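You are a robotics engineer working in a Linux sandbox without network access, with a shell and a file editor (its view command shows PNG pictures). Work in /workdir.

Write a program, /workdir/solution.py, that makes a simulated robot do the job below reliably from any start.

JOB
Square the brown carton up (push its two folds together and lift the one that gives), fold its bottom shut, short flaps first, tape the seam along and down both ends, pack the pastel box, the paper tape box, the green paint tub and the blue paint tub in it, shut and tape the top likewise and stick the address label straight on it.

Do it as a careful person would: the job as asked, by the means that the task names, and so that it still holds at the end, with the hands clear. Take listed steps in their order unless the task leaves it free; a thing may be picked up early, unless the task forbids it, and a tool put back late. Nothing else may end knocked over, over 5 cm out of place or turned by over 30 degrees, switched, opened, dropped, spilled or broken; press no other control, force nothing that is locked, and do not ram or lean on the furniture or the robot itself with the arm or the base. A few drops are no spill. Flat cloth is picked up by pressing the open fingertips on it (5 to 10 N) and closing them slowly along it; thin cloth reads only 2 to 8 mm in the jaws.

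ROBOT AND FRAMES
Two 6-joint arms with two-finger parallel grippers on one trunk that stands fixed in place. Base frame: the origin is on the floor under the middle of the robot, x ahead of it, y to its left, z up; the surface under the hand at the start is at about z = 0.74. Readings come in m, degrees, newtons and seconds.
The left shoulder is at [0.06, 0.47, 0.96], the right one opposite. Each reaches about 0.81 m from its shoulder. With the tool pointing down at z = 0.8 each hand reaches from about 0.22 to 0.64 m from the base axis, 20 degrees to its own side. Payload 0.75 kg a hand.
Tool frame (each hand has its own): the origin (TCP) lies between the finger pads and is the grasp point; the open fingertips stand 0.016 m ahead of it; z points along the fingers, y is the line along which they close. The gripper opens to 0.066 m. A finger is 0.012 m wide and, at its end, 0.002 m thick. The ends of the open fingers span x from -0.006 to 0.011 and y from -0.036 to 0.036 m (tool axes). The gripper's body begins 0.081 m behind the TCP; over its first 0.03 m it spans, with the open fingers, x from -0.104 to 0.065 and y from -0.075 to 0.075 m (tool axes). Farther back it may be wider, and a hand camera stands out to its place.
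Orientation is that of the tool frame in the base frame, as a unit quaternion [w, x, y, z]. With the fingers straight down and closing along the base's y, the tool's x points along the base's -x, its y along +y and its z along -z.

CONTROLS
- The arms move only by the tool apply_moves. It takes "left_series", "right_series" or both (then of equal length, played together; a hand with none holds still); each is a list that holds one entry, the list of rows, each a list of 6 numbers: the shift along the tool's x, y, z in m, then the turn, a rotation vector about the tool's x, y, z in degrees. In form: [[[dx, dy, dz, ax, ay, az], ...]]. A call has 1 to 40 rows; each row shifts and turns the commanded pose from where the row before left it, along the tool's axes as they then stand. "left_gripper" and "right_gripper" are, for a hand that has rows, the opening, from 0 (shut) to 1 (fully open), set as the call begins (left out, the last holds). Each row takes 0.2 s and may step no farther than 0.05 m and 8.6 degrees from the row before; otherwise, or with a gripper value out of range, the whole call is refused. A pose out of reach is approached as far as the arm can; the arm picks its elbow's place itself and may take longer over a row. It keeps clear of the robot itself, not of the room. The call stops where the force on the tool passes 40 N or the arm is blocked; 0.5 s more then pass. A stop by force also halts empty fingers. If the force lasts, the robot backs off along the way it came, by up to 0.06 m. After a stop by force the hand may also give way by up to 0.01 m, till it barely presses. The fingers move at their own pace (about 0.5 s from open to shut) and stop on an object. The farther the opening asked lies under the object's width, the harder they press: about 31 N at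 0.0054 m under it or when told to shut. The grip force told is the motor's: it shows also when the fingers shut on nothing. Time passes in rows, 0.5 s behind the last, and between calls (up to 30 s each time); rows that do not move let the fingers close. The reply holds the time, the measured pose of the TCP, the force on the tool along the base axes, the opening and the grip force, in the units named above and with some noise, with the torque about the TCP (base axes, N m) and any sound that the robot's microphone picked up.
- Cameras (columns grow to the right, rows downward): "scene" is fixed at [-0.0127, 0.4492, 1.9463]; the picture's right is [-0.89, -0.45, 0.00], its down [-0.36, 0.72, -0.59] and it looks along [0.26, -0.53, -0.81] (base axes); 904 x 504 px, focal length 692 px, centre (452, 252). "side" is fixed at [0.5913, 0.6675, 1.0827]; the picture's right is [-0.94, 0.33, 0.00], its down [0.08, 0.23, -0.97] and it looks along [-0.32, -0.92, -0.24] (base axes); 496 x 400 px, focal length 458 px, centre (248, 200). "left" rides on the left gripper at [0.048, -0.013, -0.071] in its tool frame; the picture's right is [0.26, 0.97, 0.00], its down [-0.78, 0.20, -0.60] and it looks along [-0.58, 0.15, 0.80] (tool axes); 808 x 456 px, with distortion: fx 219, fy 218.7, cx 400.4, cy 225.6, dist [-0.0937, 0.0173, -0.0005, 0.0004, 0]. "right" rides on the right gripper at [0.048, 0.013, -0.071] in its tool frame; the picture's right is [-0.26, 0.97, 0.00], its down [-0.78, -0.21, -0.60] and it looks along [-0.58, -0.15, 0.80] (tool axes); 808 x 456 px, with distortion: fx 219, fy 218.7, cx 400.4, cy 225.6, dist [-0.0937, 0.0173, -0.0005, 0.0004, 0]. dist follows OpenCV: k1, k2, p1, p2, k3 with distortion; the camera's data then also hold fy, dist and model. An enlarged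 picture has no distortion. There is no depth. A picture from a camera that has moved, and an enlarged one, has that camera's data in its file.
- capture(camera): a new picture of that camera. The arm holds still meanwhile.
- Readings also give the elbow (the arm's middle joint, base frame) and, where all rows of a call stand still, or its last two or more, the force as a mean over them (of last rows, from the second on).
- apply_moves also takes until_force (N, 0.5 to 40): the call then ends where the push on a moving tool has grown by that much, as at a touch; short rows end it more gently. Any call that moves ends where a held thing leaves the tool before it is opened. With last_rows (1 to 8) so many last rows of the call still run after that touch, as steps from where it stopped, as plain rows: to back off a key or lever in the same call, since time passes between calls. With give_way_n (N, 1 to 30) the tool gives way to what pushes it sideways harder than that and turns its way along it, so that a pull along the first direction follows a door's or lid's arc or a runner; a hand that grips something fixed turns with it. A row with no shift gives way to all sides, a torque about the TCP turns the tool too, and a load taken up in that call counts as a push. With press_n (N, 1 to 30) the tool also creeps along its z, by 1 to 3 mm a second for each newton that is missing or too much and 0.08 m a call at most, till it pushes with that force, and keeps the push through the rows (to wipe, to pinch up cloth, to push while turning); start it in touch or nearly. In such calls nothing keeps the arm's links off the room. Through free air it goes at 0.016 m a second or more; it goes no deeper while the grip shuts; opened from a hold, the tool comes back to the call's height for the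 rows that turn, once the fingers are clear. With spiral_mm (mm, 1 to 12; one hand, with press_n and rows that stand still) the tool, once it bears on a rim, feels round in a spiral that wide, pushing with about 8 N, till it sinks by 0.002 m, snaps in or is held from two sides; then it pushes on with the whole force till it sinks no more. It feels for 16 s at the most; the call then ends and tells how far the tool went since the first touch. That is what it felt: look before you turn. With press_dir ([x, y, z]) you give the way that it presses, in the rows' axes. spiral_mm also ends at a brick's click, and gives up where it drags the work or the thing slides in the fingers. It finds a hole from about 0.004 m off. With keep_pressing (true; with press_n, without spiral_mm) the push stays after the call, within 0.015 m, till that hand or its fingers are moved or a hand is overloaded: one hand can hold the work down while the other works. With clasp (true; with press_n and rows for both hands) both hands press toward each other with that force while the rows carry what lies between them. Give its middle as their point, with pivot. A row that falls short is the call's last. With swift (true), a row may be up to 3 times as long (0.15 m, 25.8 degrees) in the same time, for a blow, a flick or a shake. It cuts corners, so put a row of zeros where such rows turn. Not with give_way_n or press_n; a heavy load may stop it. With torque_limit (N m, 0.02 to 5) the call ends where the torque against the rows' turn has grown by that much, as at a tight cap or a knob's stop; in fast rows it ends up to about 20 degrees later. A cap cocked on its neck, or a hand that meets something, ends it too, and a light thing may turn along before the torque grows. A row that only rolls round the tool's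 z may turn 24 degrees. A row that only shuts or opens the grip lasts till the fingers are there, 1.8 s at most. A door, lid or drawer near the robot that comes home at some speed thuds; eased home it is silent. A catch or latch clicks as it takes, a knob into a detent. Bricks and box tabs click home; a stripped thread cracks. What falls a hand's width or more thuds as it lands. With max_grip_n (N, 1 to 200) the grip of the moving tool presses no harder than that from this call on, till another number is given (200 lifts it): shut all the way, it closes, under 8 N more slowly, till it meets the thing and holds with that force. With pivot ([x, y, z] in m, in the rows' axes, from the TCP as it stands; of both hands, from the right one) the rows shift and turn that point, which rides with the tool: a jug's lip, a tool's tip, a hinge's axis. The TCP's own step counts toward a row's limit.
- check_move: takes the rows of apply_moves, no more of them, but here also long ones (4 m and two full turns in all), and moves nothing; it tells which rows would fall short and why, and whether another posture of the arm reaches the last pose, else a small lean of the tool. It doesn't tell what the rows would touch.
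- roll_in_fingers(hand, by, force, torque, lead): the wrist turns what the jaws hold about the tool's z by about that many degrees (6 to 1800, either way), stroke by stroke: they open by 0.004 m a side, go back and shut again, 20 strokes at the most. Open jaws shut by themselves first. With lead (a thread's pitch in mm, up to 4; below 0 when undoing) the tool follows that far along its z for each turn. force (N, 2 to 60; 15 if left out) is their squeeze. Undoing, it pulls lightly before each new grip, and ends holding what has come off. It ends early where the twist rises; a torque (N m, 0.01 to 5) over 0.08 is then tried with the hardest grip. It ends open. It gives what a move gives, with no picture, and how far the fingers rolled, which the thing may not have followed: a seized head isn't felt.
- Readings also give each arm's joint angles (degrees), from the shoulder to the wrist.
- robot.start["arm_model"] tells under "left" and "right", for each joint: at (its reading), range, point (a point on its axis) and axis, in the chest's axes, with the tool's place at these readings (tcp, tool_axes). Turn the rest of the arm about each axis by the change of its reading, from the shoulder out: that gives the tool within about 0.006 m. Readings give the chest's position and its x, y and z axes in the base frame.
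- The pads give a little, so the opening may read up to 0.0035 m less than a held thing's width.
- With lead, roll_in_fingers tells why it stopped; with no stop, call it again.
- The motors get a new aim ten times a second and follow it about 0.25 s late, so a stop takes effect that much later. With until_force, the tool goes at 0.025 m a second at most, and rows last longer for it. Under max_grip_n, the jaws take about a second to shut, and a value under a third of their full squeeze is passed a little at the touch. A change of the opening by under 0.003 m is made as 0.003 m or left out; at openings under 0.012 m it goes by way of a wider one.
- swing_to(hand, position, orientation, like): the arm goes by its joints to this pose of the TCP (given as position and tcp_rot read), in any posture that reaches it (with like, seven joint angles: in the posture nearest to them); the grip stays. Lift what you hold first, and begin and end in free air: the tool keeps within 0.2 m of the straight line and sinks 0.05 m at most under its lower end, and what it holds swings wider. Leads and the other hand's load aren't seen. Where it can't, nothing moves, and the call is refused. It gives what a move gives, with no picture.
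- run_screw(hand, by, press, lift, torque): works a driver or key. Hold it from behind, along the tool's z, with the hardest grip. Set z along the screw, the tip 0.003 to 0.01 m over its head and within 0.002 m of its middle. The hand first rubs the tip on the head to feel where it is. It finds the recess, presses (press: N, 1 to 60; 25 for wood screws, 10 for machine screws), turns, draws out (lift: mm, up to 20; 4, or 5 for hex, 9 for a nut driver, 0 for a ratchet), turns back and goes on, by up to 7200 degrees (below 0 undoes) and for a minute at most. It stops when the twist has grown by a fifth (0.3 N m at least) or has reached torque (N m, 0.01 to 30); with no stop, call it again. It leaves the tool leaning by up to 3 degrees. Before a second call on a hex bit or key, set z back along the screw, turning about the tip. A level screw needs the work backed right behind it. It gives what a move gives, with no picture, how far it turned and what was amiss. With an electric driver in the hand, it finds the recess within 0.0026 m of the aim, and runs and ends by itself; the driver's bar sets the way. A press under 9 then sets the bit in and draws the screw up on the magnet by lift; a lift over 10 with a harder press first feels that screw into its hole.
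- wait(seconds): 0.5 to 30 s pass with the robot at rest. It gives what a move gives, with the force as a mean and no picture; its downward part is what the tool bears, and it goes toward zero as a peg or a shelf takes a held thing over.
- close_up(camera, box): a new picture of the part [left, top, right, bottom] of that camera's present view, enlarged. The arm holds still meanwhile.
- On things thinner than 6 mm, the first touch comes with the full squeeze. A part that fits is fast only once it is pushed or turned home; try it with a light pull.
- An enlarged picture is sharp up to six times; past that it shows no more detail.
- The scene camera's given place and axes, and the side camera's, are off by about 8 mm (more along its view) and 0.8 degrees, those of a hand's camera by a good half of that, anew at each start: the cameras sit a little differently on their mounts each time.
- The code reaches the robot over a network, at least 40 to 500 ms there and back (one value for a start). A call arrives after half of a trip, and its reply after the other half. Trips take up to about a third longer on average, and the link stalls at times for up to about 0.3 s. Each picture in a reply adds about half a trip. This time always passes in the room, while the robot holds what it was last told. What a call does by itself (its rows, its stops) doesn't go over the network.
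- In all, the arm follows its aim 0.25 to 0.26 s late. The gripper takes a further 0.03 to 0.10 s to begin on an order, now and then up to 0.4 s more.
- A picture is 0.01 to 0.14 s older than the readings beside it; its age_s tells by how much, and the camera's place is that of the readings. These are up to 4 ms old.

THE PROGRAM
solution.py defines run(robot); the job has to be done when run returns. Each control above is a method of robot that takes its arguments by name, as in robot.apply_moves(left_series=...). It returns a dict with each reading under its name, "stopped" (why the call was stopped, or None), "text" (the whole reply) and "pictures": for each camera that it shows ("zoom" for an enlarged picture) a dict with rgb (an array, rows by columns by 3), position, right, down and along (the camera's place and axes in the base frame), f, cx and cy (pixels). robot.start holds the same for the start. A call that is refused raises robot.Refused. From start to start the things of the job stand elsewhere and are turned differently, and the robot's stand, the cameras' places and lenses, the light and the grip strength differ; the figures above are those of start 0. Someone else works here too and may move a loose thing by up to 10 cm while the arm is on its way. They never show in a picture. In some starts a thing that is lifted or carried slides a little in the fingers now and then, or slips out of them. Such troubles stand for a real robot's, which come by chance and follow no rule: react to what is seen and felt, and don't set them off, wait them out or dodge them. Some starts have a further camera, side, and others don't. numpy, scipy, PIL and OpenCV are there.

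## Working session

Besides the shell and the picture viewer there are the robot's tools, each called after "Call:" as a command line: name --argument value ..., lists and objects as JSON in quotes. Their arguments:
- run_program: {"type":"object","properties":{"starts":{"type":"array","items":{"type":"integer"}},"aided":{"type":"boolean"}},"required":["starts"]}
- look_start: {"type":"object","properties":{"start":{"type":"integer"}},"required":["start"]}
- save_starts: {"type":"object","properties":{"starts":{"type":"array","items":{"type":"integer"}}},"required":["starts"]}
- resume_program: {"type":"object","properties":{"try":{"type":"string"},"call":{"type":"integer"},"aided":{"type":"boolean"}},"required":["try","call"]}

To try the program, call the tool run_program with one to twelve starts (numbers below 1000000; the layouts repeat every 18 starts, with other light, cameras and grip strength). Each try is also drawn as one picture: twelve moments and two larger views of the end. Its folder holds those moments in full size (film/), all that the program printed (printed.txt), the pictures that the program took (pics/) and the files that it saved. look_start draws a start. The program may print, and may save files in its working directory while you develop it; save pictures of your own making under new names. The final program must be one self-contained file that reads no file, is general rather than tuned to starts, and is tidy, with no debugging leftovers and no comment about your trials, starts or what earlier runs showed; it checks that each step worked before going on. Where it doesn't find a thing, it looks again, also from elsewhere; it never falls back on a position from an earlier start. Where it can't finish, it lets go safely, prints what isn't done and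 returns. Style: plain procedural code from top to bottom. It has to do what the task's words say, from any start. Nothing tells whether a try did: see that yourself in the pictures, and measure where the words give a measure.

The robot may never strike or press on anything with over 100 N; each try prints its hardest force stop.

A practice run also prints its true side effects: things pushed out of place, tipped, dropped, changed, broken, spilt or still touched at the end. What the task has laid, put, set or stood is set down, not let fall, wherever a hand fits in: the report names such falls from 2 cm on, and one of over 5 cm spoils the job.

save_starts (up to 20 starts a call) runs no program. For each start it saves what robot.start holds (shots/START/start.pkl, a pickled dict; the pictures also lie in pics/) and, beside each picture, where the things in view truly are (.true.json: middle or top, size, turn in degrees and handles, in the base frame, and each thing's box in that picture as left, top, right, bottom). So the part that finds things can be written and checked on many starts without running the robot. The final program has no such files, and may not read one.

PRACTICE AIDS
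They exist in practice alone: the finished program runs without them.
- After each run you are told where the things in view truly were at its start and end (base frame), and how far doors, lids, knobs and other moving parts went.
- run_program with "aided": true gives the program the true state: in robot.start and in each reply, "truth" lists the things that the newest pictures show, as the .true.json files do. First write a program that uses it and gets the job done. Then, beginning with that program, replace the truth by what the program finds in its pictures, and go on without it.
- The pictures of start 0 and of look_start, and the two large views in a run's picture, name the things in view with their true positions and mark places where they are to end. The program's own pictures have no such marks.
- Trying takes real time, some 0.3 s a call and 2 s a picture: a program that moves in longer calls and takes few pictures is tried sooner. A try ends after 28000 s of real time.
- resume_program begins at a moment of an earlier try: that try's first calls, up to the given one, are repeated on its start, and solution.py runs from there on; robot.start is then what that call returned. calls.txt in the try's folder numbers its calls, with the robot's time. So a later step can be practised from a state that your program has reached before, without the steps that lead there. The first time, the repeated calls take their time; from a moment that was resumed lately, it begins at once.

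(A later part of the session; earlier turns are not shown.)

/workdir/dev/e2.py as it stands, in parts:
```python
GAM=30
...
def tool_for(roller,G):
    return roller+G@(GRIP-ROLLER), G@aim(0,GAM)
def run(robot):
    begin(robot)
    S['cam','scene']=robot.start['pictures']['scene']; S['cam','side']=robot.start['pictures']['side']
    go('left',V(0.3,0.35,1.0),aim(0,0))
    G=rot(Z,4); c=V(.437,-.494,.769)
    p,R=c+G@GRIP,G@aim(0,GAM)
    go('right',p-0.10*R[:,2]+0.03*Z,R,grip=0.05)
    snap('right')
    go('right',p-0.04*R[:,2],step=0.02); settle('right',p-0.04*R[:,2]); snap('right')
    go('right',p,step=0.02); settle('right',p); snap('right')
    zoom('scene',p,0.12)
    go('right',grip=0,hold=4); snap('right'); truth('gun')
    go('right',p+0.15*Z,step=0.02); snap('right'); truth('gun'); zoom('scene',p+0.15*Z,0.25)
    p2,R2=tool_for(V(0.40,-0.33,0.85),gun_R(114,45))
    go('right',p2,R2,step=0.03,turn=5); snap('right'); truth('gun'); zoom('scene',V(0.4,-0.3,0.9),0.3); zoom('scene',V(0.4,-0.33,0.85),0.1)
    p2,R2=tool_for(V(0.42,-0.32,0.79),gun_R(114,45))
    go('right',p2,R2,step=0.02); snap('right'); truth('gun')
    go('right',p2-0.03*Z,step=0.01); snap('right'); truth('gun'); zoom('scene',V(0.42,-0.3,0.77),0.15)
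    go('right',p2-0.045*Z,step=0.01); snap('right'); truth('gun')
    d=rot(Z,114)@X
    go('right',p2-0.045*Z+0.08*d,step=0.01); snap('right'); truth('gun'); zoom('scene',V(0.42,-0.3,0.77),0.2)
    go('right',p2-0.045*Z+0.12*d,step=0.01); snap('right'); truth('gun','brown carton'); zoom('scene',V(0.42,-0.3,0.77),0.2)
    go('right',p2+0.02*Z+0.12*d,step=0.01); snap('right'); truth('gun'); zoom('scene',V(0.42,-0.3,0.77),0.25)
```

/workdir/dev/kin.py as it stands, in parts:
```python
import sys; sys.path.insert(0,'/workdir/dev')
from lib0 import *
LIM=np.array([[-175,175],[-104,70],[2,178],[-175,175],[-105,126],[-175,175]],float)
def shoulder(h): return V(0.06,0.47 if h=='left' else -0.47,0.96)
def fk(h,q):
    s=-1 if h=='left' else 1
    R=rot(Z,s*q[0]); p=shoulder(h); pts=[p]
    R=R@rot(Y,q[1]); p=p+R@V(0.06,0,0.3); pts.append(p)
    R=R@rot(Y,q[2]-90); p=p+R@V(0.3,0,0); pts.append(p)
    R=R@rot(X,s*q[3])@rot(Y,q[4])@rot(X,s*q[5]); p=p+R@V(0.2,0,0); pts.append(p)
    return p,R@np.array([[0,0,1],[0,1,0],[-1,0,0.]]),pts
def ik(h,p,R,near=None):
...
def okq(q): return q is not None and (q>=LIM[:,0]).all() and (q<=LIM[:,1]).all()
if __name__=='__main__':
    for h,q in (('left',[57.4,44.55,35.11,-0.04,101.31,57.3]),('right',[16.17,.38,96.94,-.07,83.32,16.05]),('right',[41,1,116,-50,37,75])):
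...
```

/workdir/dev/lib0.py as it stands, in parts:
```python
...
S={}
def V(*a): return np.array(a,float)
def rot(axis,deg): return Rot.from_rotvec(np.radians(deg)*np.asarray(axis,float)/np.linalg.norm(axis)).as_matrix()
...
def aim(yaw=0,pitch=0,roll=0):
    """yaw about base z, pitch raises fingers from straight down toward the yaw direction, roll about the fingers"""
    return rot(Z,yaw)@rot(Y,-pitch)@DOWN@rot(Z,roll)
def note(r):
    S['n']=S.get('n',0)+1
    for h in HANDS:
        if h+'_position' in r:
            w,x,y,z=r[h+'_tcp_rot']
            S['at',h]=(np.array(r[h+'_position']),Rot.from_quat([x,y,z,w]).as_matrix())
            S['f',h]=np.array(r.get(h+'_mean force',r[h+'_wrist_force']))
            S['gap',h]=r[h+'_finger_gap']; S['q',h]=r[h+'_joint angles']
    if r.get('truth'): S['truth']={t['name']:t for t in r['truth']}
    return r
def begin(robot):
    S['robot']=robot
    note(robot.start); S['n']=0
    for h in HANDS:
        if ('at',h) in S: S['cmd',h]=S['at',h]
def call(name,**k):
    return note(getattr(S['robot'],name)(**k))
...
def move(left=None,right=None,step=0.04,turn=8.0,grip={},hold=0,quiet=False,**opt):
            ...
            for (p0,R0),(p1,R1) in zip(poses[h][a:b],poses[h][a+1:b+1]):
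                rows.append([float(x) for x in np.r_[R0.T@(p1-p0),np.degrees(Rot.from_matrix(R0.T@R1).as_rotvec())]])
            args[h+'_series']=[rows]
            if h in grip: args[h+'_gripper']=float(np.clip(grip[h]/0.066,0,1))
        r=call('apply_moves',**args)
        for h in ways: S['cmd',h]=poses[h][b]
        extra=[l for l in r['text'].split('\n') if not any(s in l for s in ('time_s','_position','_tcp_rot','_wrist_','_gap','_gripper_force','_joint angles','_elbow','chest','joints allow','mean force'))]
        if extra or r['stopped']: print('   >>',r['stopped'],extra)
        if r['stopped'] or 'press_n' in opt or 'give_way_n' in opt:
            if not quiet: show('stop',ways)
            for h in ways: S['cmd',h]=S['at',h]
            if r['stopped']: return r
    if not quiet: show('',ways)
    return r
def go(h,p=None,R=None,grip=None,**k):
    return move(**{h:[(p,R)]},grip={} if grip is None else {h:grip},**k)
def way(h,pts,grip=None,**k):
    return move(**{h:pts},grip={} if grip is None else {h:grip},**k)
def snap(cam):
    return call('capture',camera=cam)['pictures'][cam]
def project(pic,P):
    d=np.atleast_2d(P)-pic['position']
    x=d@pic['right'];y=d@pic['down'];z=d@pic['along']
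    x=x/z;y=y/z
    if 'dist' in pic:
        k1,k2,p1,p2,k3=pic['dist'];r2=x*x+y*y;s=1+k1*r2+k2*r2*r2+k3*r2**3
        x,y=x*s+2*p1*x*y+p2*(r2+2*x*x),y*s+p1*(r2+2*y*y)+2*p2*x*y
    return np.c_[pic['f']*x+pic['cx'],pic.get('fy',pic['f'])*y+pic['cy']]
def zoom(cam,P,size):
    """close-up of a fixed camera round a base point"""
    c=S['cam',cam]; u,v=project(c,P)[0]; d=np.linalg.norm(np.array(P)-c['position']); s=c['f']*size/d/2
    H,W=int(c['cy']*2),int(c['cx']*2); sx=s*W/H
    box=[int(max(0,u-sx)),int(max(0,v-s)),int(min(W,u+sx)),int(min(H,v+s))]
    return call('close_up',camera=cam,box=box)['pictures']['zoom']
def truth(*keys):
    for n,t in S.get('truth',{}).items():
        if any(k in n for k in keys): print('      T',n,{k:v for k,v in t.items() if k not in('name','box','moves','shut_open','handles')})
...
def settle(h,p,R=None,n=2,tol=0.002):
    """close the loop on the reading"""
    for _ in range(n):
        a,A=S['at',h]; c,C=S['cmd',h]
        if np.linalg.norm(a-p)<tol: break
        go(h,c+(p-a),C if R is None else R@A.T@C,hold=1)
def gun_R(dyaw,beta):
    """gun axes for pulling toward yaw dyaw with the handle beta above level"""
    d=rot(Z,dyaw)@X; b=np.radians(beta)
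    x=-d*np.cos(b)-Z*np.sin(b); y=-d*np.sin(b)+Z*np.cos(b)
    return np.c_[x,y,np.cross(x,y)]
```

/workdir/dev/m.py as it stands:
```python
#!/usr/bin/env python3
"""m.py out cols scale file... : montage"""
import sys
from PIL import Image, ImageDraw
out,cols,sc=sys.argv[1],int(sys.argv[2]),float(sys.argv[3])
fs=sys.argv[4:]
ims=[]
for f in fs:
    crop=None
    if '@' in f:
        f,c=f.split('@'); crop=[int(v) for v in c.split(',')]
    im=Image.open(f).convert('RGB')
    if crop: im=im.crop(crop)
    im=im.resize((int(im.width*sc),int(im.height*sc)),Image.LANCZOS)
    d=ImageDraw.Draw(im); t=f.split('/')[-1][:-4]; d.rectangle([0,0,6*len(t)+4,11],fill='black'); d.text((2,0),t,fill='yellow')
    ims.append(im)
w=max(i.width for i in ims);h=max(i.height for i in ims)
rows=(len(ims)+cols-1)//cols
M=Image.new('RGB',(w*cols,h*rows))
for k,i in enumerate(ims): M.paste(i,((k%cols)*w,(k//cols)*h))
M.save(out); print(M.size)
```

View /workdir/pics/a.png

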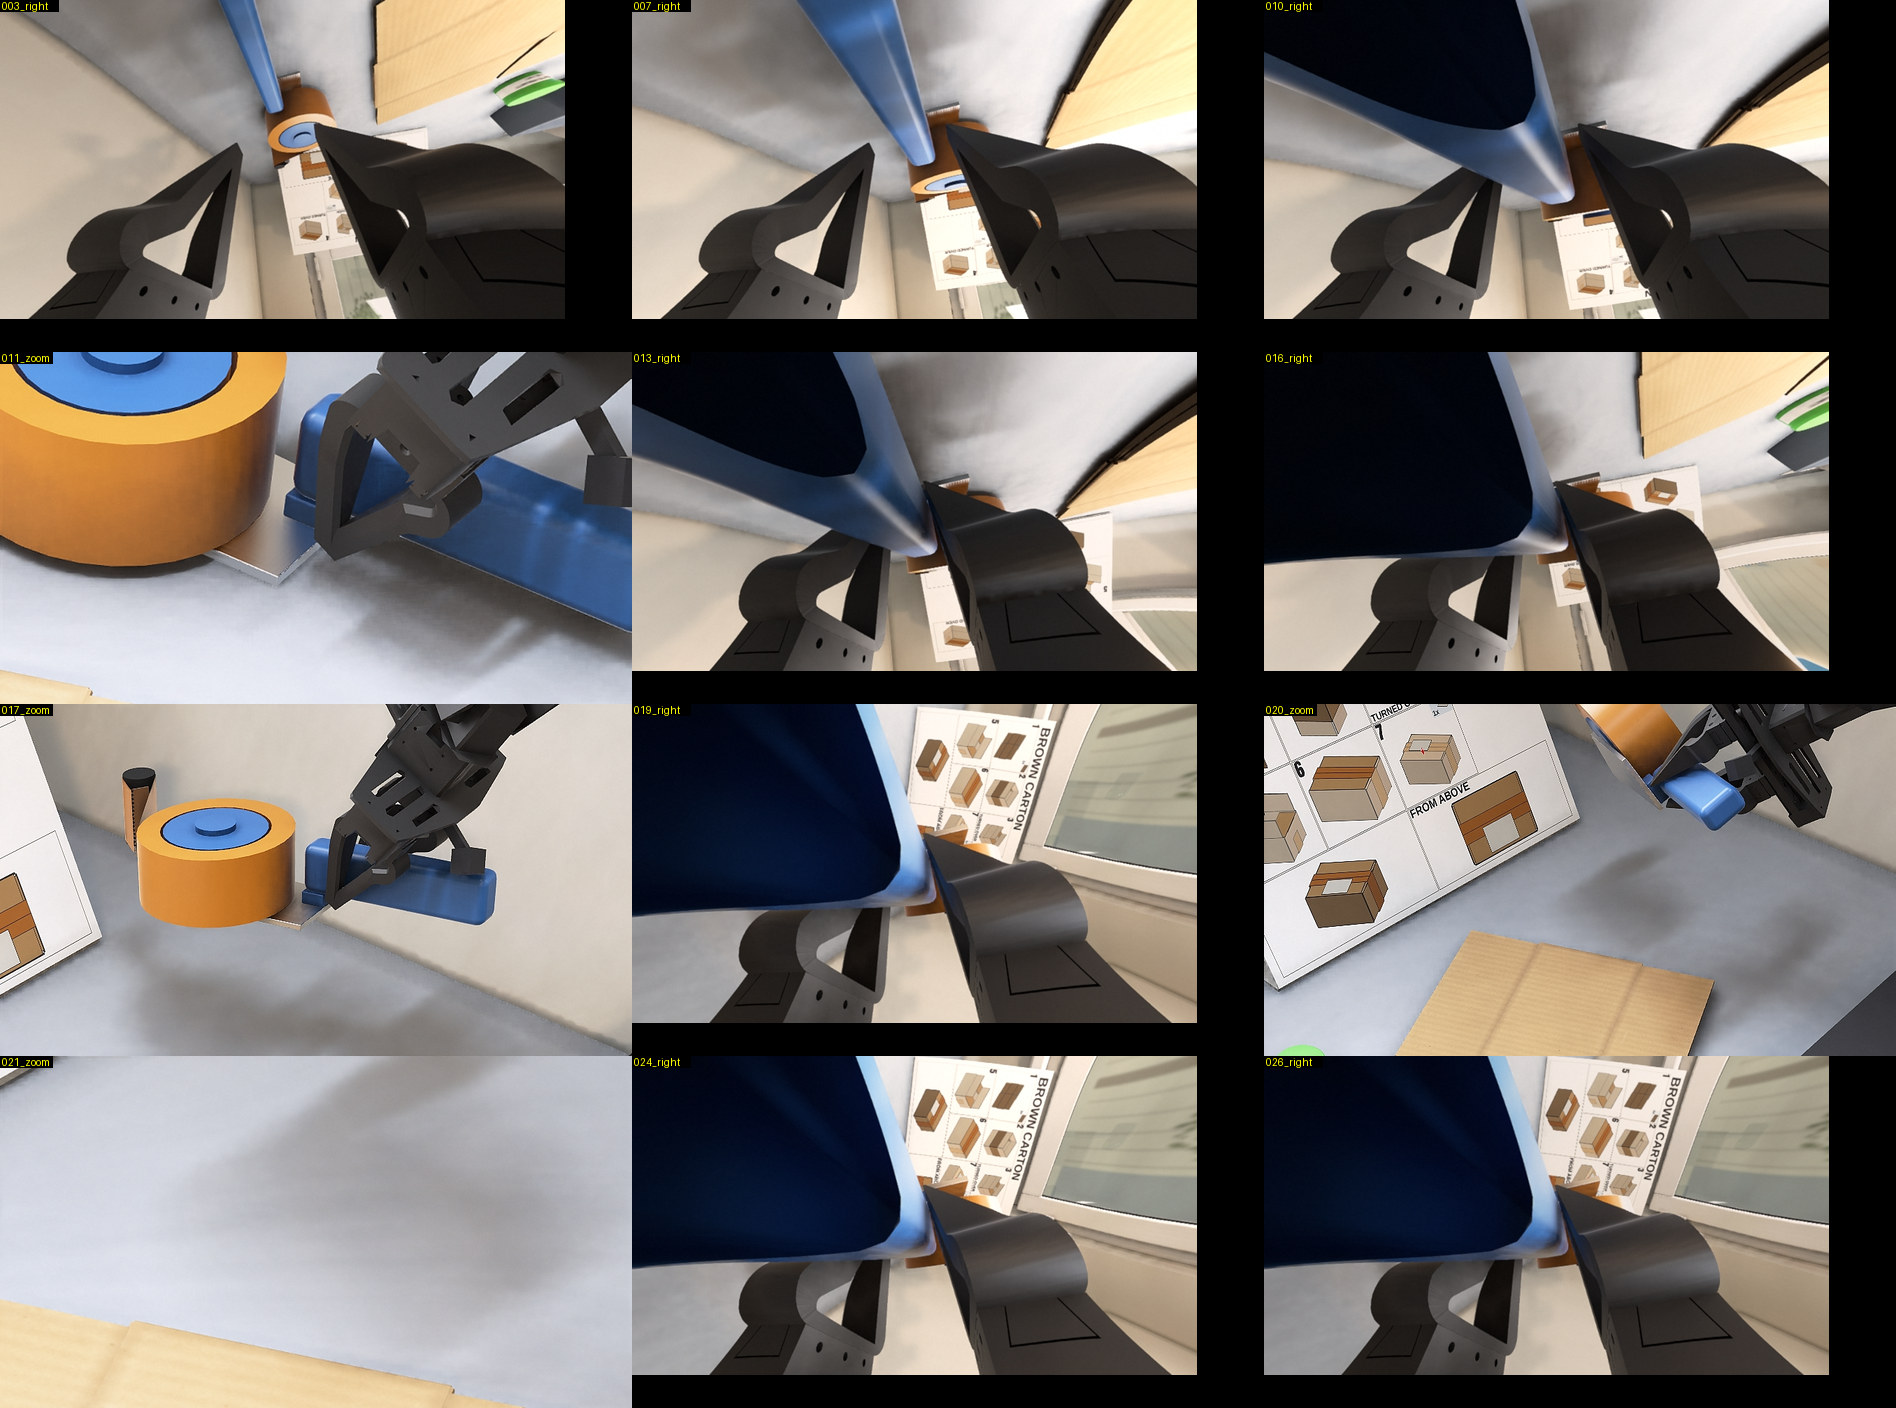

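```bash
cd /workdir && python3 - <<'EOF'
s=open('dev/lib0.py').read()
k=open('dev/kin.py').read()
k=k[k.index('LIM='):k.index("if __name__")]
s=s.replace("def note(r):","LOG=[]\ndef print(*a):\n    with open('log.txt','a') as f: f.write(' '.join(str(x) for x in a)+'\\n')\ndef note(r):")
s=s.replace("""        if r['stopped'] or 'press_n' in opt or 'give_way_n' in opt:""","""        short='out of reach' in r['text']
        if short: r['stopped']='short'
        if r['stopped'] or 'press_n' in opt or 'give_way_n' in opt:""")
s+=k+'''
def joints(h):
    return ik(h,*S['cmd',h],near=np.delete(S['q',h],2))
def arc(h,p,R,near=None):
    q0=joints(h); q1=ik(h,p,R,q0 if near is None else near)
    if not okq(q1): print('BAD IK',h,p,q1)
    n=int(np.ceil(np.abs(q1-q0).max()/4))+1
    return [fk(h,q0+(q1-q0)*k/n)[:2] for k in range(1,n+1)]
def swing(h,p,R,near=None,**k):
    return way(h,arc(h,p,R,near),**k)
'''
open('dev/lib0.py','w').write(s)
open('dev/kin.py','w').write("import sys; sys.path.insert(0,'/workdir/dev')\nfrom lib0 import *\nfrom builtins import print\n")
e=open('dev/e2.py').read()
e=e.replace("GAM=30","GAM=0").replace("go('right',p2,R2,step=0.03,turn=5)","swing('right',p2,R2)").replace("p+0.15*Z","p+0.2*Z")
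e=e.replace("; snap('right'); truth('gun')","; truth('gun')")
open('dev/e2.py','w').write(e)
EOF
cat dev/lib0.py dev/e2.py > solution.py; python3 - <<'EOF'
import sys; sys.path.insert(0,'/workdir/dev')
from kin import *
exec(open('/workdir/dev/e2.py').read())
G=rot(Z,4); c=V(.437,-.494,.769)
print(ik('right',c+G@GRIP,G@aim(0,GAM)))
for r in (V(0.40,-0.33,0.85),V(0.42,-0.32,0.76),V(0.37,-0.21,0.76)): 
    p,R=tool_for(r,gun_R(114,45)); print(p,p-0.2*R[:,2],ik('right',p,R))
EOF
```

```text
[ -7.37075541  22.12938088 125.11603391   0.          32.75458521 -11.37075541]
[ 0.3607585  -0.22711059  1.01086679] [ 0.17804941 -0.30845792  1.01086679] [  53.84194602   -4.11188551  151.48620443 -145.7389813    62.11761978  -62.66920816]
[ 0.3807585  -0.21711059  0.92086679] [ 0.19804941 -0.29845792  0.92086679] [  51.17444032   21.83456533  148.00578108 -152.45596925   80.97174181  -49.67874682]
[ 0.3307585  -0.10711059  0.92086679] [ 0.14804941 -0.18845792  0.92086679] [  72.63345941   26.65095102  132.49478203 -129.45073974   76.39270332  -60.95527555]
```

Call:
run_program --starts '[7]' --aided true

```text
start 7: the program ran to its end; ended at 32 s after 28 calls; force stops 0; side effects: kit gun is still touched; picture: runs/006_start7/film.png
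truly, at the start (base frame, m): brown carton middle [0.351, -0.136, 0.742], turned -66.0 degrees; pastel box middle [0.305, 0.077, 0.75], turned -4.0 degrees; brown carton inside top [0.311, -0.154, 0.813], turned -66.0 degrees; paper tape box middle [0.4, 0.196, 0.755], turned -26.0 degrees; green paint tub middle [0.51, -0.047, 0.76], turned -75.0 degrees; blue paint tub middle [0.429, 0.042, 0.76], turned 22.0 degrees; address label middle [0.535, 0.093, 0.815], turned -66.0 degrees; brown carton back wall middle [0.407, -0.264, 0.751], turned to 178.0 degrees (shut 90.0, open 0.0); brown carton back top flap middle [0.486, -0.23, 0.751], turned to 0.0 degrees (shut 90.0, open 0.0); brown carton back bottom flap middle [0.328, -0.299, 0.751], turned to 0.0 degrees (shut 90.0, open 0.0); brown carton front top flap middle [0.431, -0.102, 0.742], turned to 0.0 degrees (shut 90.0, open 0.0); brown carton left wall middle [0.339, -0.108, 0.748], turned to 2.0 degrees (shut 90.0, open 0.0); brown carton front bottom flap middle [0.272, -0.17, 0.742], turned to 0.0 degrees (shut 90.0, open 0.0); brown carton left top flap middle [0.415, -0.076, 0.748], turned to 0.0 degrees (shut 90.0, open 0.0); blue tape gun middle [0.437, -0.494, 0.769], turned 4.0 degrees; brown carton left bottom flap middle [0.264, -0.141, 0.748], turned to 0.0 degrees (shut 90.0, open 0.0)
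truly, at the end (base frame, m): brown carton middle [0.351, -0.136, 0.742], turned -66.0 degrees; pastel box middle [0.305, 0.077, 0.75], turned -4.0 degrees; brown carton inside top [0.311, -0.154, 0.814], turned -66.0 degrees; paper tape box middle [0.4, 0.196, 0.755], turned -26.0 degrees; green paint tub middle [0.51, -0.047, 0.76], turned -75.0 degrees; blue paint tub middle [0.429, 0.042, 0.76], turned 22.0 degrees; address label middle [0.535, 0.093, 0.815], turned -66.0 degrees; blue tape gun middle [0.386, -0.155, 0.935], turned -25.0 degrees; brown carton left wall middle [0.339, -0.108, 0.748], turned to 2.0 degrees (shut 90.0, open 0.0); brown carton left bottom flap middle [0.264, -0.141, 0.748], turned to 0.0 degrees (shut 90.0, open 0.0); brown carton left top flap middle [0.415, -0.076, 0.748], turned to 0.0 degrees (shut 90.0, open 0.0); pink brush pen cap middle [0.267, 0.37, 0.768], turned -90.0 degrees; orange brush pen cap middle [0.267, 0.33, 0.768], turned -90.0 degrees; brown carton front bottom flap middle [0.272, -0.17, 0.742], turned to -0.0 degrees (shut 90.0, open 0.0); brown carton front top flap middle [0.431, -0.102, 0.742], turned to 0.0 degrees (shut 90.0, open 0.0); blue brush pen cap middle [0.267, 0.41, 0.768], turned -90.0 degrees
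truly, parts that move: brown carton back wall turns from 90 (shut) to 0 (open) degrees: 178 at the start, 178 to 178 on the way, 178 at the end; brown carton back top flap turns from 90 (shut) to 0 (open) degrees: 0 at the start, 0 to 0 on the way, 0 at the end; brown carton back bottom flap turns from 90 (shut) to 0 (open) degrees: 0 at the start, 0 to 0 on the way, 0 at the end; brown carton front top flap turns from 90 (shut) to 0 (open) degrees: 0 at the start, 0 to 0 on the way, 0 at the end; brown carton left wall turns from 90 (shut) to 0 (open) degrees: 2 at the start, 2 to 2 on the way, 2 at the end; brown carton front bottom flap turns from 90 (shut) to 0 (open) degrees: 0 at the start, 0 to 0 on the way, -0 at the end; brown carton left top flap turns from 90 (shut) to 0 (open) degrees: 0 at the start, 0 to 0 on the way, 0 at the end; brown carton left bottom flap turns from 90 (shut) to 0 (open) degrees: 0 at the start, 0 to 0 on the way, 0 at the end
```

```bash
cd /workdir && cat > dev/last.sh <<'EOF'
#!/bin/bash
ls -d /workdir/runs/* | sort -V | tail -${1:-1} | head -1
EOF
chmod +x dev/last.sh; R=$(dev/last.sh); ls $R; cut -c1-200 $R/log.txt | tail -n +9;  dev/m.py pics/a.png 3 0.7 $(ls $R/pics/*zoom.png) $R/film/11*
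```

```text
calls.txt
film
film.png
log.txt
pics
printed.txt
solution.py
      T blue tape gun {'centre': [0.437, -0.493, 0.769], 'size': [0.307, 0.125, 0.058], 'yaw': 3.0, 'tilt': 0, 'foot_top_z': [0.74, 0.798]}
 13  r at [ 0.3841 -0.5117  0.9483] err [ -4.1   0.8 -14.7] ang [1.2 2.3 0.1] F [ -0.9   0.5 -13.2] gap 0.0217 q [ -8   0 112   1  70 -12]
      T blue tape gun {'centre': [0.432, -0.486, 0.919], 'size': [0.307, 0.125, 0.058], 'yaw': 8.0, 'tilt': 38, 'foot_top_z': [0.798, 1.041]}
 15  r at [ 0.3628 -0.2278  1.0039] err [ 2.  -0.7 -7. ] ang [ 0.5  1.3 -0.5] F [ 7.7  9.  -8.9] gap 0.0217 q [  54   -3  151 -145   62  -61]
      T blue tape gun {'centre': [0.412, -0.275, 0.979], 'size': [0.307, 0.125, 0.058], 'yaw': -24.0, 'tilt': 113, 'foot_top_z': [0.834, 1.123]}
 18  r at [ 0.3796 -0.2211  0.9496] err [-1.2 -4.  -1.3] ang [ 0.3  0.9 -0.1] F [-7.  -6.1  5.1] gap 0.0217 q [  51   13  149 -152   74  -53]
      T blue tape gun {'centre': [0.43, -0.269, 0.927], 'size': [0.307, 0.125, 0.058], 'yaw': -24.0, 'tilt': 113, 'foot_top_z': [0.784, 1.07]}
 19  r at [ 0.3805 -0.2206  0.9197] err [-0.3 -3.5 -1.2] ang [ 0.2  0.7 -0.2] F [-5.  -5.9  4.6] gap 0.0217 q [  51   22  148 -153   80  -49]
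      T blue tape gun {'centre': [0.431, -0.269, 0.898], 'size': [0.307, 0.125, 0.058], 'yaw': -24.0, 'tilt': 113, 'foot_top_z': [0.756, 1.04]}
 21  r at [ 0.3809 -0.2194  0.9048] err [ 0.1 -2.3 -1.1] ang [ 0.1  0.6 -0.1] F [-5.9 -5.6  6.3] gap 0.0217 q [  51   26  148 -153   84  -48]
      T blue tape gun {'centre': [0.431, -0.268, 0.884], 'size': [0.307, 0.125, 0.058], 'yaw': -24.0, 'tilt': 113, 'foot_top_z': [0.742, 1.026]}
 22  r at [ 0.3506 -0.1477  0.9073] err [ 2.4 -3.7  1.4] ang [ 0.6  0.1 -0. ] F [-3.2 -9.5  3.7] gap 0.0217 q [  66   28  138 -137   80  -54]
      T blue tape gun {'centre': [0.402, -0.196, 0.885], 'size': [0.307, 0.125, 0.058], 'yaw': -24.0, 'tilt': 114, 'foot_top_z': [0.743, 1.027]}
 24  r at [ 0.3336 -0.1104  0.907 ] err [ 1.6 -2.9  1.1] ang [ 0.3 -0.2 -0.1] F [ -2.7 -10.1   2.7] gap 0.0217 q [  72   30  132 -131   78  -58]
      T brown carton {'centre': [0.351, -0.136, 0.742], 'size': [0.2, 0.101, 0.004], 'yaw': -66.0, 'tilt': 0, 'foot_top_z': [0.74, 0.744]}
      T brown carton inside {'top': [0.311, -0.154, 0.814], 'size': [0.188, 0.128], 'yaw': -66.0}
      T blue tape gun {'centre': [0.386, -0.158, 0.884], 'size': [0.307, 0.125, 0.058], 'yaw': -24.0, 'tilt': 114, 'foot_top_z': [0.743, 1.025]}
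      T brown carton left wall {'centre': [0.339, -0.108, 0.748], 'axis': [-0.92, -0.4, 0.0], 'pivot': [0.367, -0.173, 0.749], 'now': 2.0}
      T brown carton left bottom flap {'centre': [0.264, -0.141, 0.748], 'axis': [0.4, -0.92, 0.03], 'pivot': [0.297, -0.127, 0.748], 'now': 0.0}
      T brown carton left top flap {'centre': [0.415, -0.076, 0.748], 'axis': [-0.4, 0.92, -0.03], 'pivot': [0.382, -0.09, 0.748], 'now': 0.0}
      T brown carton front bottom flap {'centre': [0.272, -0.17, 0.742], 'axis': [-0.4, 0.92, 0.0], 'pivot': [0.305, -0.156, 0.742], 'now': -0.0}
      T brown carton front top flap {'centre': [0.431, -0.102, 0.742], 'axis': [0.4, -0.92, 0.0], 'pivot': [0.398, -0.116, 0.742], 'now': 0.0}
      T brown carton back wall {'centre': [0.407, -0.264, 0.751], 'axis': [-0.92, -0.4, 0.0], 'pivot': [0.447, -0.356, 0.749], 'now': 178.0}
 27  r at [ 0.3347 -0.1078  0.9594] err [  2.7  -0.3 -11.5] ang [-0.4  0.5 -0.3] F [  4.3  10.7 -14.2] gap 0.0217 q [  72   19  133 -128   71  -67]
      T blue tape gun {'centre': [0.386, -0.155, 0.935], 'size': [0.307, 0.125, 0.058], 'yaw': -25.0, 'tilt': 112, 'foot_top_z': [0.792, 1.078]}
(1896, 1056)
```

View /workdir/pics/a.png

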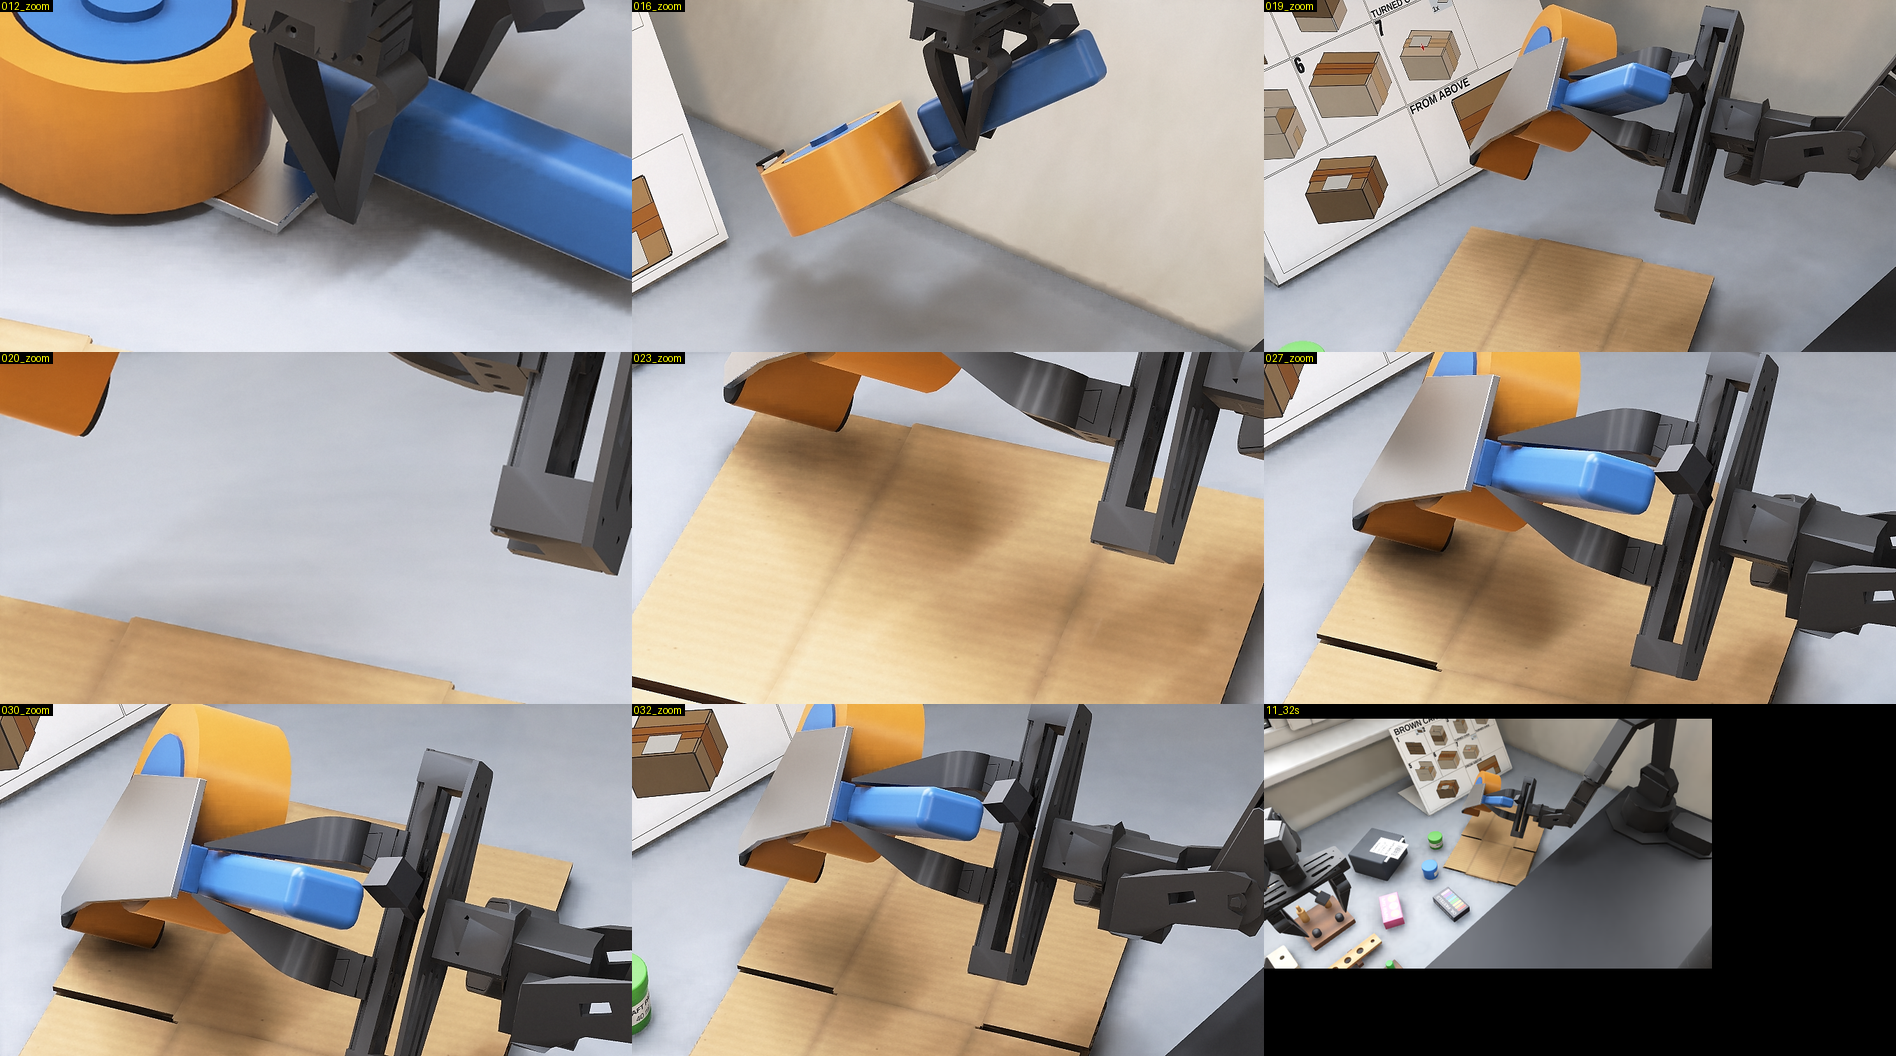

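```bash
cd /workdir && cat >> dev/lib0.py <<'EOF'
def gun_truth():
    t=S['truth'].get('blue tape gun')
    if t: print('      gun',t['centre'],'yaw',t['yaw'],'tilt',t['tilt'],t['foot_top_z'])
def look_R(h,eye,target):
    """tool pose whose camera stands at eye and looks at target, fingers below the line of sight"""
    d=target-eye; yaw=np.degrees(np.arctan2(d[1],d[0])); el=np.degrees(np.arctan2(np.hypot(d[0],d[1]),-d[2]))
    R=aim(yaw,el-10)
    return eye-R@V(.048,-.013 if h=='left' else .013,-.071),R
def pzoom(h,P,size):
    p,R=S['at',h]; s=1 if h=='right' else -1
    c=dict(position=p+R@V(.048,.013*s,-.071),right=R@V(-.26*s,.97,0),down=R@V(-.78,-.21*s,-.6),along=R@V(-.58,-.15*s,.8),f=219.,cx=400.4,cy=225.6,dist=[-0.0937,0.0173,0,0,0])
    u,v=project(c,P)[0]; d=np.linalg.norm(np.array(P)-c['position']); s=c['f']*size/d/2; sx=s*808/456
    return call('close_up',camera=h,box=[int(max(0,u-sx)),int(max(0,v-s)),int(min(808,u+sx)),int(min(456,v+s))])['pictures']['zoom']
EOF
cat > dev/e2.py <<'EOF'
GAM=36
ROLLER=V(0.1415,-0.051,0.0); GRIP=V(-0.04,-0.015,0.0)
def tool_for(roller,G):
    return roller+G@(GRIP-ROLLER), G@aim(0,GAM)
def run(robot):
    begin(robot)
    S['cam','scene']=robot.start['pictures']['scene']; S['cam','side']=robot.start['pictures']['side']
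    go('left',V(0.3,0.35,1.0),aim(0,0))
    G=rot(Z,4); c=V(.437,-.494,.769)
    p,R=c+G@GRIP,G@aim(0,10)
    go('right',p-0.10*R[:,2]+0.03*Z,R,grip=0.05)
    go('right',p-0.04*R[:,2],step=0.02); settle('right',p-0.04*R[:,2])
    go('right',p,step=0.02); settle('right',p)
    go('right',grip=0,hold=4)
    go('right',p+0.2*Z,G@aim(0,0),step=0.02); zoom('scene',p+0.15*Z,0.25); gun_truth()
    d=rot(Z,114)@X
    p2,R2=tool_for(V(0.44,-0.31,0.83),gun_R(114,45))
    swing('right',p2,R2); zoom('scene',V(0.4,-0.3,0.85),0.25); gun_truth()
    p2,R2=tool_for(V(0.44,-0.31,0.775),gun_R(114,45))
    go('right',p2,R2,step=0.02); zoom('scene',V(0.42,-0.3,0.80),0.25); gun_truth()
    for k in range(1,5):
        go('right',p2-0.01*k*Z,step=0.005,hold=2); zoom('scene',V(0.42,-0.3,0.80),0.25); gun_truth()
    for k in range(1,4):
        go('right',p2-0.04*Z+0.04*k*d,step=0.008,hold=2); zoom('scene',V(0.42,-0.28,0.80),0.25); gun_truth(); truth('carton inside')
    go('right',p2+0.02*Z+0.12*d,step=0.01); zoom('scene',V(0.42,-0.28,0.80),0.25); gun_truth()
    go('right',p2+0.08*Z+0.12*d,step=0.01); zoom('scene',V(0.42,-0.28,0.80),0.25); gun_truth()
EOF
cat dev/lib0.py dev/e2.py > solution.py; python3 - <<'EOF'
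import sys; sys.path.insert(0,'/workdir/dev')
from kin import *
exec(open('/workdir/dev/e2.py').read())
for r in (V(0.44,-0.31,0.83),V(0.44,-0.31,0.74),V(0.39,-0.2,0.74)): 
    p,R=tool_for(r,gun_R(114,45)); print(p,p-0.2*R[:,2],ik('right',p,R))
EOF
```

```text
[ 0.39815329 -0.21601076  0.98379572] [ 0.21652839 -0.20588331  1.06692111] [  59.3469567     2.81553219  126.42408916  -85.98926549   54.00134282 -109.17914176]
[ 0.39815329 -0.21601076  0.89379572] [ 0.21652839 -0.20588331  0.97692111] [ 59.3469567   16.97856823 130.33169596 -99.04844393  54.80737877 -86.92983813]
[ 0.34815329 -0.10601076  0.89379572] [ 0.16652839 -0.09588331  0.97692111] [ 74.10588627  26.84916396 111.34999712 -81.79471757  63.69539815 -97.52348893]
```

Call:
run_program --starts '[7]' --aided true

```text
start 7: the program ran to its end; ended at 43 s after 33 calls; force stops 0; side effects: kit gun is still touched; picture: runs/007_start7/film.png
truly, at the start (base frame, m): brown carton middle [0.351, -0.136, 0.742], turned -66.0 degrees; pastel box middle [0.305, 0.077, 0.75], turned -4.0 degrees; brown carton inside top [0.311, -0.154, 0.813], turned -66.0 degrees; paper tape box middle [0.4, 0.196, 0.755], turned -26.0 degrees; green paint tub middle [0.51, -0.047, 0.76], turned -75.0 degrees; blue paint tub middle [0.429, 0.042, 0.76], turned 22.0 degrees; address label middle [0.535, 0.093, 0.815], turned -66.0 degrees; brown carton back wall middle [0.407, -0.264, 0.751], turned to 178.0 degrees (shut 90.0, open 0.0); brown carton back top flap middle [0.486, -0.23, 0.751], turned to 0.0 degrees (shut 90.0, open 0.0); brown carton back bottom flap middle [0.328, -0.299, 0.751], turned to 0.0 degrees (shut 90.0, open 0.0); brown carton front top flap middle [0.431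, -0.102, 0.742], turned to 0.0 degrees (shut 90.0, open 0.0); brown carton left wall middle [0.339, -0.108, 0.748], turned to 2.0 degrees (shut 90.0, open 0.0); brown carton front bottom flap middle [0.272, -0.17, 0.742], turned to 0.0 degrees (shut 90.0, open 0.0); brown carton left top flap middle [0.415, -0.076, 0.748], turned to 0.0 degrees (shut 90.0, open 0.0); blue tape gun middle [0.437, -0.494, 0.769], turned 4.0 degrees; brown carton left bottom flap middle [0.264, -0.141, 0.748], turned to 0.0 degrees (shut 90.0, open 0.0)
truly, at the end (base frame, m): brown carton middle [0.351, -0.136, 0.742], turned -67.0 degrees; pastel box middle [0.305, 0.077, 0.75], turned -4.0 degrees; brown carton inside top [0.311, -0.154, 0.813], turned -67.0 degrees; paper tape box middle [0.4, 0.196, 0.755], turned -26.0 degrees; green paint tub middle [0.51, -0.047, 0.76], turned -75.0 degrees; blue paint tub middle [0.429, 0.042, 0.76], turned 22.0 degrees; address label middle [0.535, 0.093, 0.815], turned -66.0 degrees; blue tape gun middle [0.352, -0.161, 0.971], turned -95.0 degrees; pink brush pen cap middle [0.267, 0.37, 0.768], turned -90.0 degrees; orange brush pen cap middle [0.267, 0.33, 0.768], turned -90.0 degrees; brown carton left wall middle [0.339, -0.108, 0.748], turned to 2.0 degrees (shut 90.0, open 0.0); blue brush pen cap middle [0.267, 0.41, 0.768], turned -90.0 degrees; green brush pen cap middle [0.267, 0.29, 0.768], turned -90.0 degrees; brown carton left top flap middle [0.415, -0.076, 0.748], turned to 0.0 degrees (shut 90.0, open 0.0); red brush pen cap middle [0.267, 0.45, 0.768], turned -90.0 degrees; brown carton left bottom flap middle [0.264, -0.141, 0.748], turned to 0.0 degrees (shut 90.0, open 0.0)
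truly, parts that move: brown carton back wall turns from 90 (shut) to 0 (open) degrees: 178 at the start, 178 to 178 on the way, 178 at the end; brown carton back top flap turns from 90 (shut) to 0 (open) degrees: 0 at the start, 0 to 0 on the way, 0 at the end; brown carton back bottom flap turns from 90 (shut) to 0 (open) degrees: 0 at the start, 0 to 0 on the way, 0 at the end; brown carton front top flap turns from 90 (shut) to 0 (open) degrees: 0 at the start, 0 to 0 on the way, -0 at the end; brown carton left wall turns from 90 (shut) to 0 (open) degrees: 2 at the start, 2 to 2 on the way, 2 at the end; brown carton front bottom flap turns from 90 (shut) to 0 (open) degrees: 0 at the start, 0 to 0 on the way, 0 at the end; brown carton left top flap turns from 90 (shut) to 0 (open) degrees: 0 at the start, 0 to 0 on the way, 0 at the end; brown carton left bottom flap turns from 90 (shut) to 0 (open) degrees: 0 at the start, 0 to 0 on the way, 0 at the end
```

```bash
cd /workdir && R=$(dev/last.sh); cut -c1-200 $R/log.txt | tail -n +7;  dev/m.py pics/a.png 3 0.7 $(ls $R/pics/*zoom.png)
```

```text
  7  r at [ 0.3991 -0.5116  0.7685] err [-1.4  4.8  0.9] ang [ 0.7 -0.1  0.1] F [-7.8  1.6  2.4] gap 0.0502 q [ -9  19 130   8  21 -20]
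  8  r at [ 0.3992 -0.5125  0.7686] err [-1.3  3.9  1. ] ang [ 0.7 -0.1  0.2] F [-9.8  2.6  1.6] gap 0.0220 q [ -9  19 130   8  21 -20]
  9  r at [ 0.3939 -0.5117  0.9544] err [ -4.2   0.1 -14.6] ang [ 1.1  2.1 -0.2] F [ -0.7  -0.3 -13.5] gap 0.0217 q [ -8   1 110   1  72 -12]
      gun [0.431, -0.489, 0.938] yaw 7.0 tilt 25 [0.843, 1.033]
 12  r at [ 0.3988 -0.2181  0.9871] err [ 0.6 -2.1  3.3] ang [ 1.8 -0.1 -1.5] F [1.2 0.6 1.7] gap 0.0217 q [  59    2  126  -85   54 -108]
      gun [0.405, -0.27, 0.965] yaw -87.0 tilt 80 [0.809, 1.12]
 14  r at [ 0.3987 -0.2159  0.9331] err [0.5 0.1 4.3] ang [ 1.5 -0.1 -1. ] F [2.2 3.3 1.5] gap 0.0217 q [ 59  11 129 -93  54 -95]
      gun [0.406, -0.269, 0.911] yaw -87.0 tilt 80 [0.757, 1.066]
 16  r at [ 0.3986 -0.2149  0.9222] err [0.4 1.1 3.4] ang [ 1.4 -0.2 -0.6] F [0.2 3.6 1.6] gap 0.0217 q [ 59  12 129 -95  54 -92]
      gun [0.407, -0.269, 0.901] yaw -86.0 tilt 80 [0.747, 1.056]
 18  r at [ 0.3996 -0.2135  0.9143] err [1.4 2.5 5.5] ang [ 0.6 -0.3  0.3] F [1.4 3.4 4.2] gap 0.0217 q [ 59  14 130 -97  54 -91]
      gun [0.408, -0.267, 0.894] yaw -85.0 tilt 80 [0.741, 1.048]
 20  r at [ 0.4011 -0.2119  0.9081] err [2.9 4.1 9.3] ang [-1.  -1.   1.2] F [1.9 3.5 8.7] gap 0.0217 q [ 59  15 130 -99  55 -90]
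      gun [0.41, -0.267, 0.891] yaw -85.0 tilt 80 [0.741, 1.041]
 22  r at [ 0.4015 -0.2116  0.9   ] err [ 3.3  4.4 11.2] ang [-1.8 -1.3  1.7] F [2.5 4.5 9.4] gap 0.0220 q [  59   17  130 -101   55  -89]
      gun [0.411, -0.267, 0.886] yaw -86.0 tilt 78 [0.74, 1.031]
 24  r at [ 0.384  -0.1827  0.8932] err [ 2.1 -3.2  4.4] ang [-2.1 -0.6  1.1] F [ -3.  -11.7   6.1] gap 0.0228 q [ 64  20 125 -94  58 -92]
      gun [0.392, -0.238, 0.881] yaw -89.0 tilt 75 [0.741, 1.022]
      T brown carton inside {'top': [0.312, -0.156, 0.817], 'size': [0.188, 0.128], 'yaw': -66.0}
 26  r at [ 0.3685 -0.1473  0.8924] err [ 2.9 -4.4  3.6] ang [-2.3 -0.7  1. ] F [ -2.3 -12.1   6. ] gap 0.0228 q [ 69  23 119 -88  61 -95]
      gun [0.376, -0.202, 0.881] yaw -90.0 tilt 74 [0.742, 1.02]
      T brown carton inside {'top': [0.312, -0.156, 0.817], 'size': [0.188, 0.128], 'yaw': -66.0}
 28  r at [ 0.3522 -0.1098  0.8921] err [ 2.9 -3.4  3.3] ang [-2.4 -0.7  0.9] F [ -2. -13.   6.] gap 0.0232 q [ 74  27 112 -83  64 -99]
      gun [0.36, -0.165, 0.881] yaw -91.0 tilt 73 [0.743, 1.019]
      T brown carton inside {'top': [0.312, -0.156, 0.817], 'size': [0.188, 0.128], 'yaw': -66.0}
 30  r at [ 0.3492 -0.1104  0.9296] err [ -0.1  -4.  -19.2] ang [-1.3  0.8 -0.5] F [  0.7  -2.7 -12.9] gap 0.0217 q [  74   22  110  -78   65 -106]
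      gun [0.353, -0.164, 0.912] yaw -95.0 tilt 74 [0.763, 1.06]
 32  r at [ 0.3489 -0.1085  0.9902] err [ -0.4  -2.1 -18.6] ang [-1.3  0.8 -0.5] F [  1.2  -2.2 -11.9] gap 0.0217 q [  74   15  107  -73   68 -117]
      gun [0.352, -0.161, 0.971] yaw -95.0 tilt 73 [0.822, 1.12]
(1896, 1408)
```

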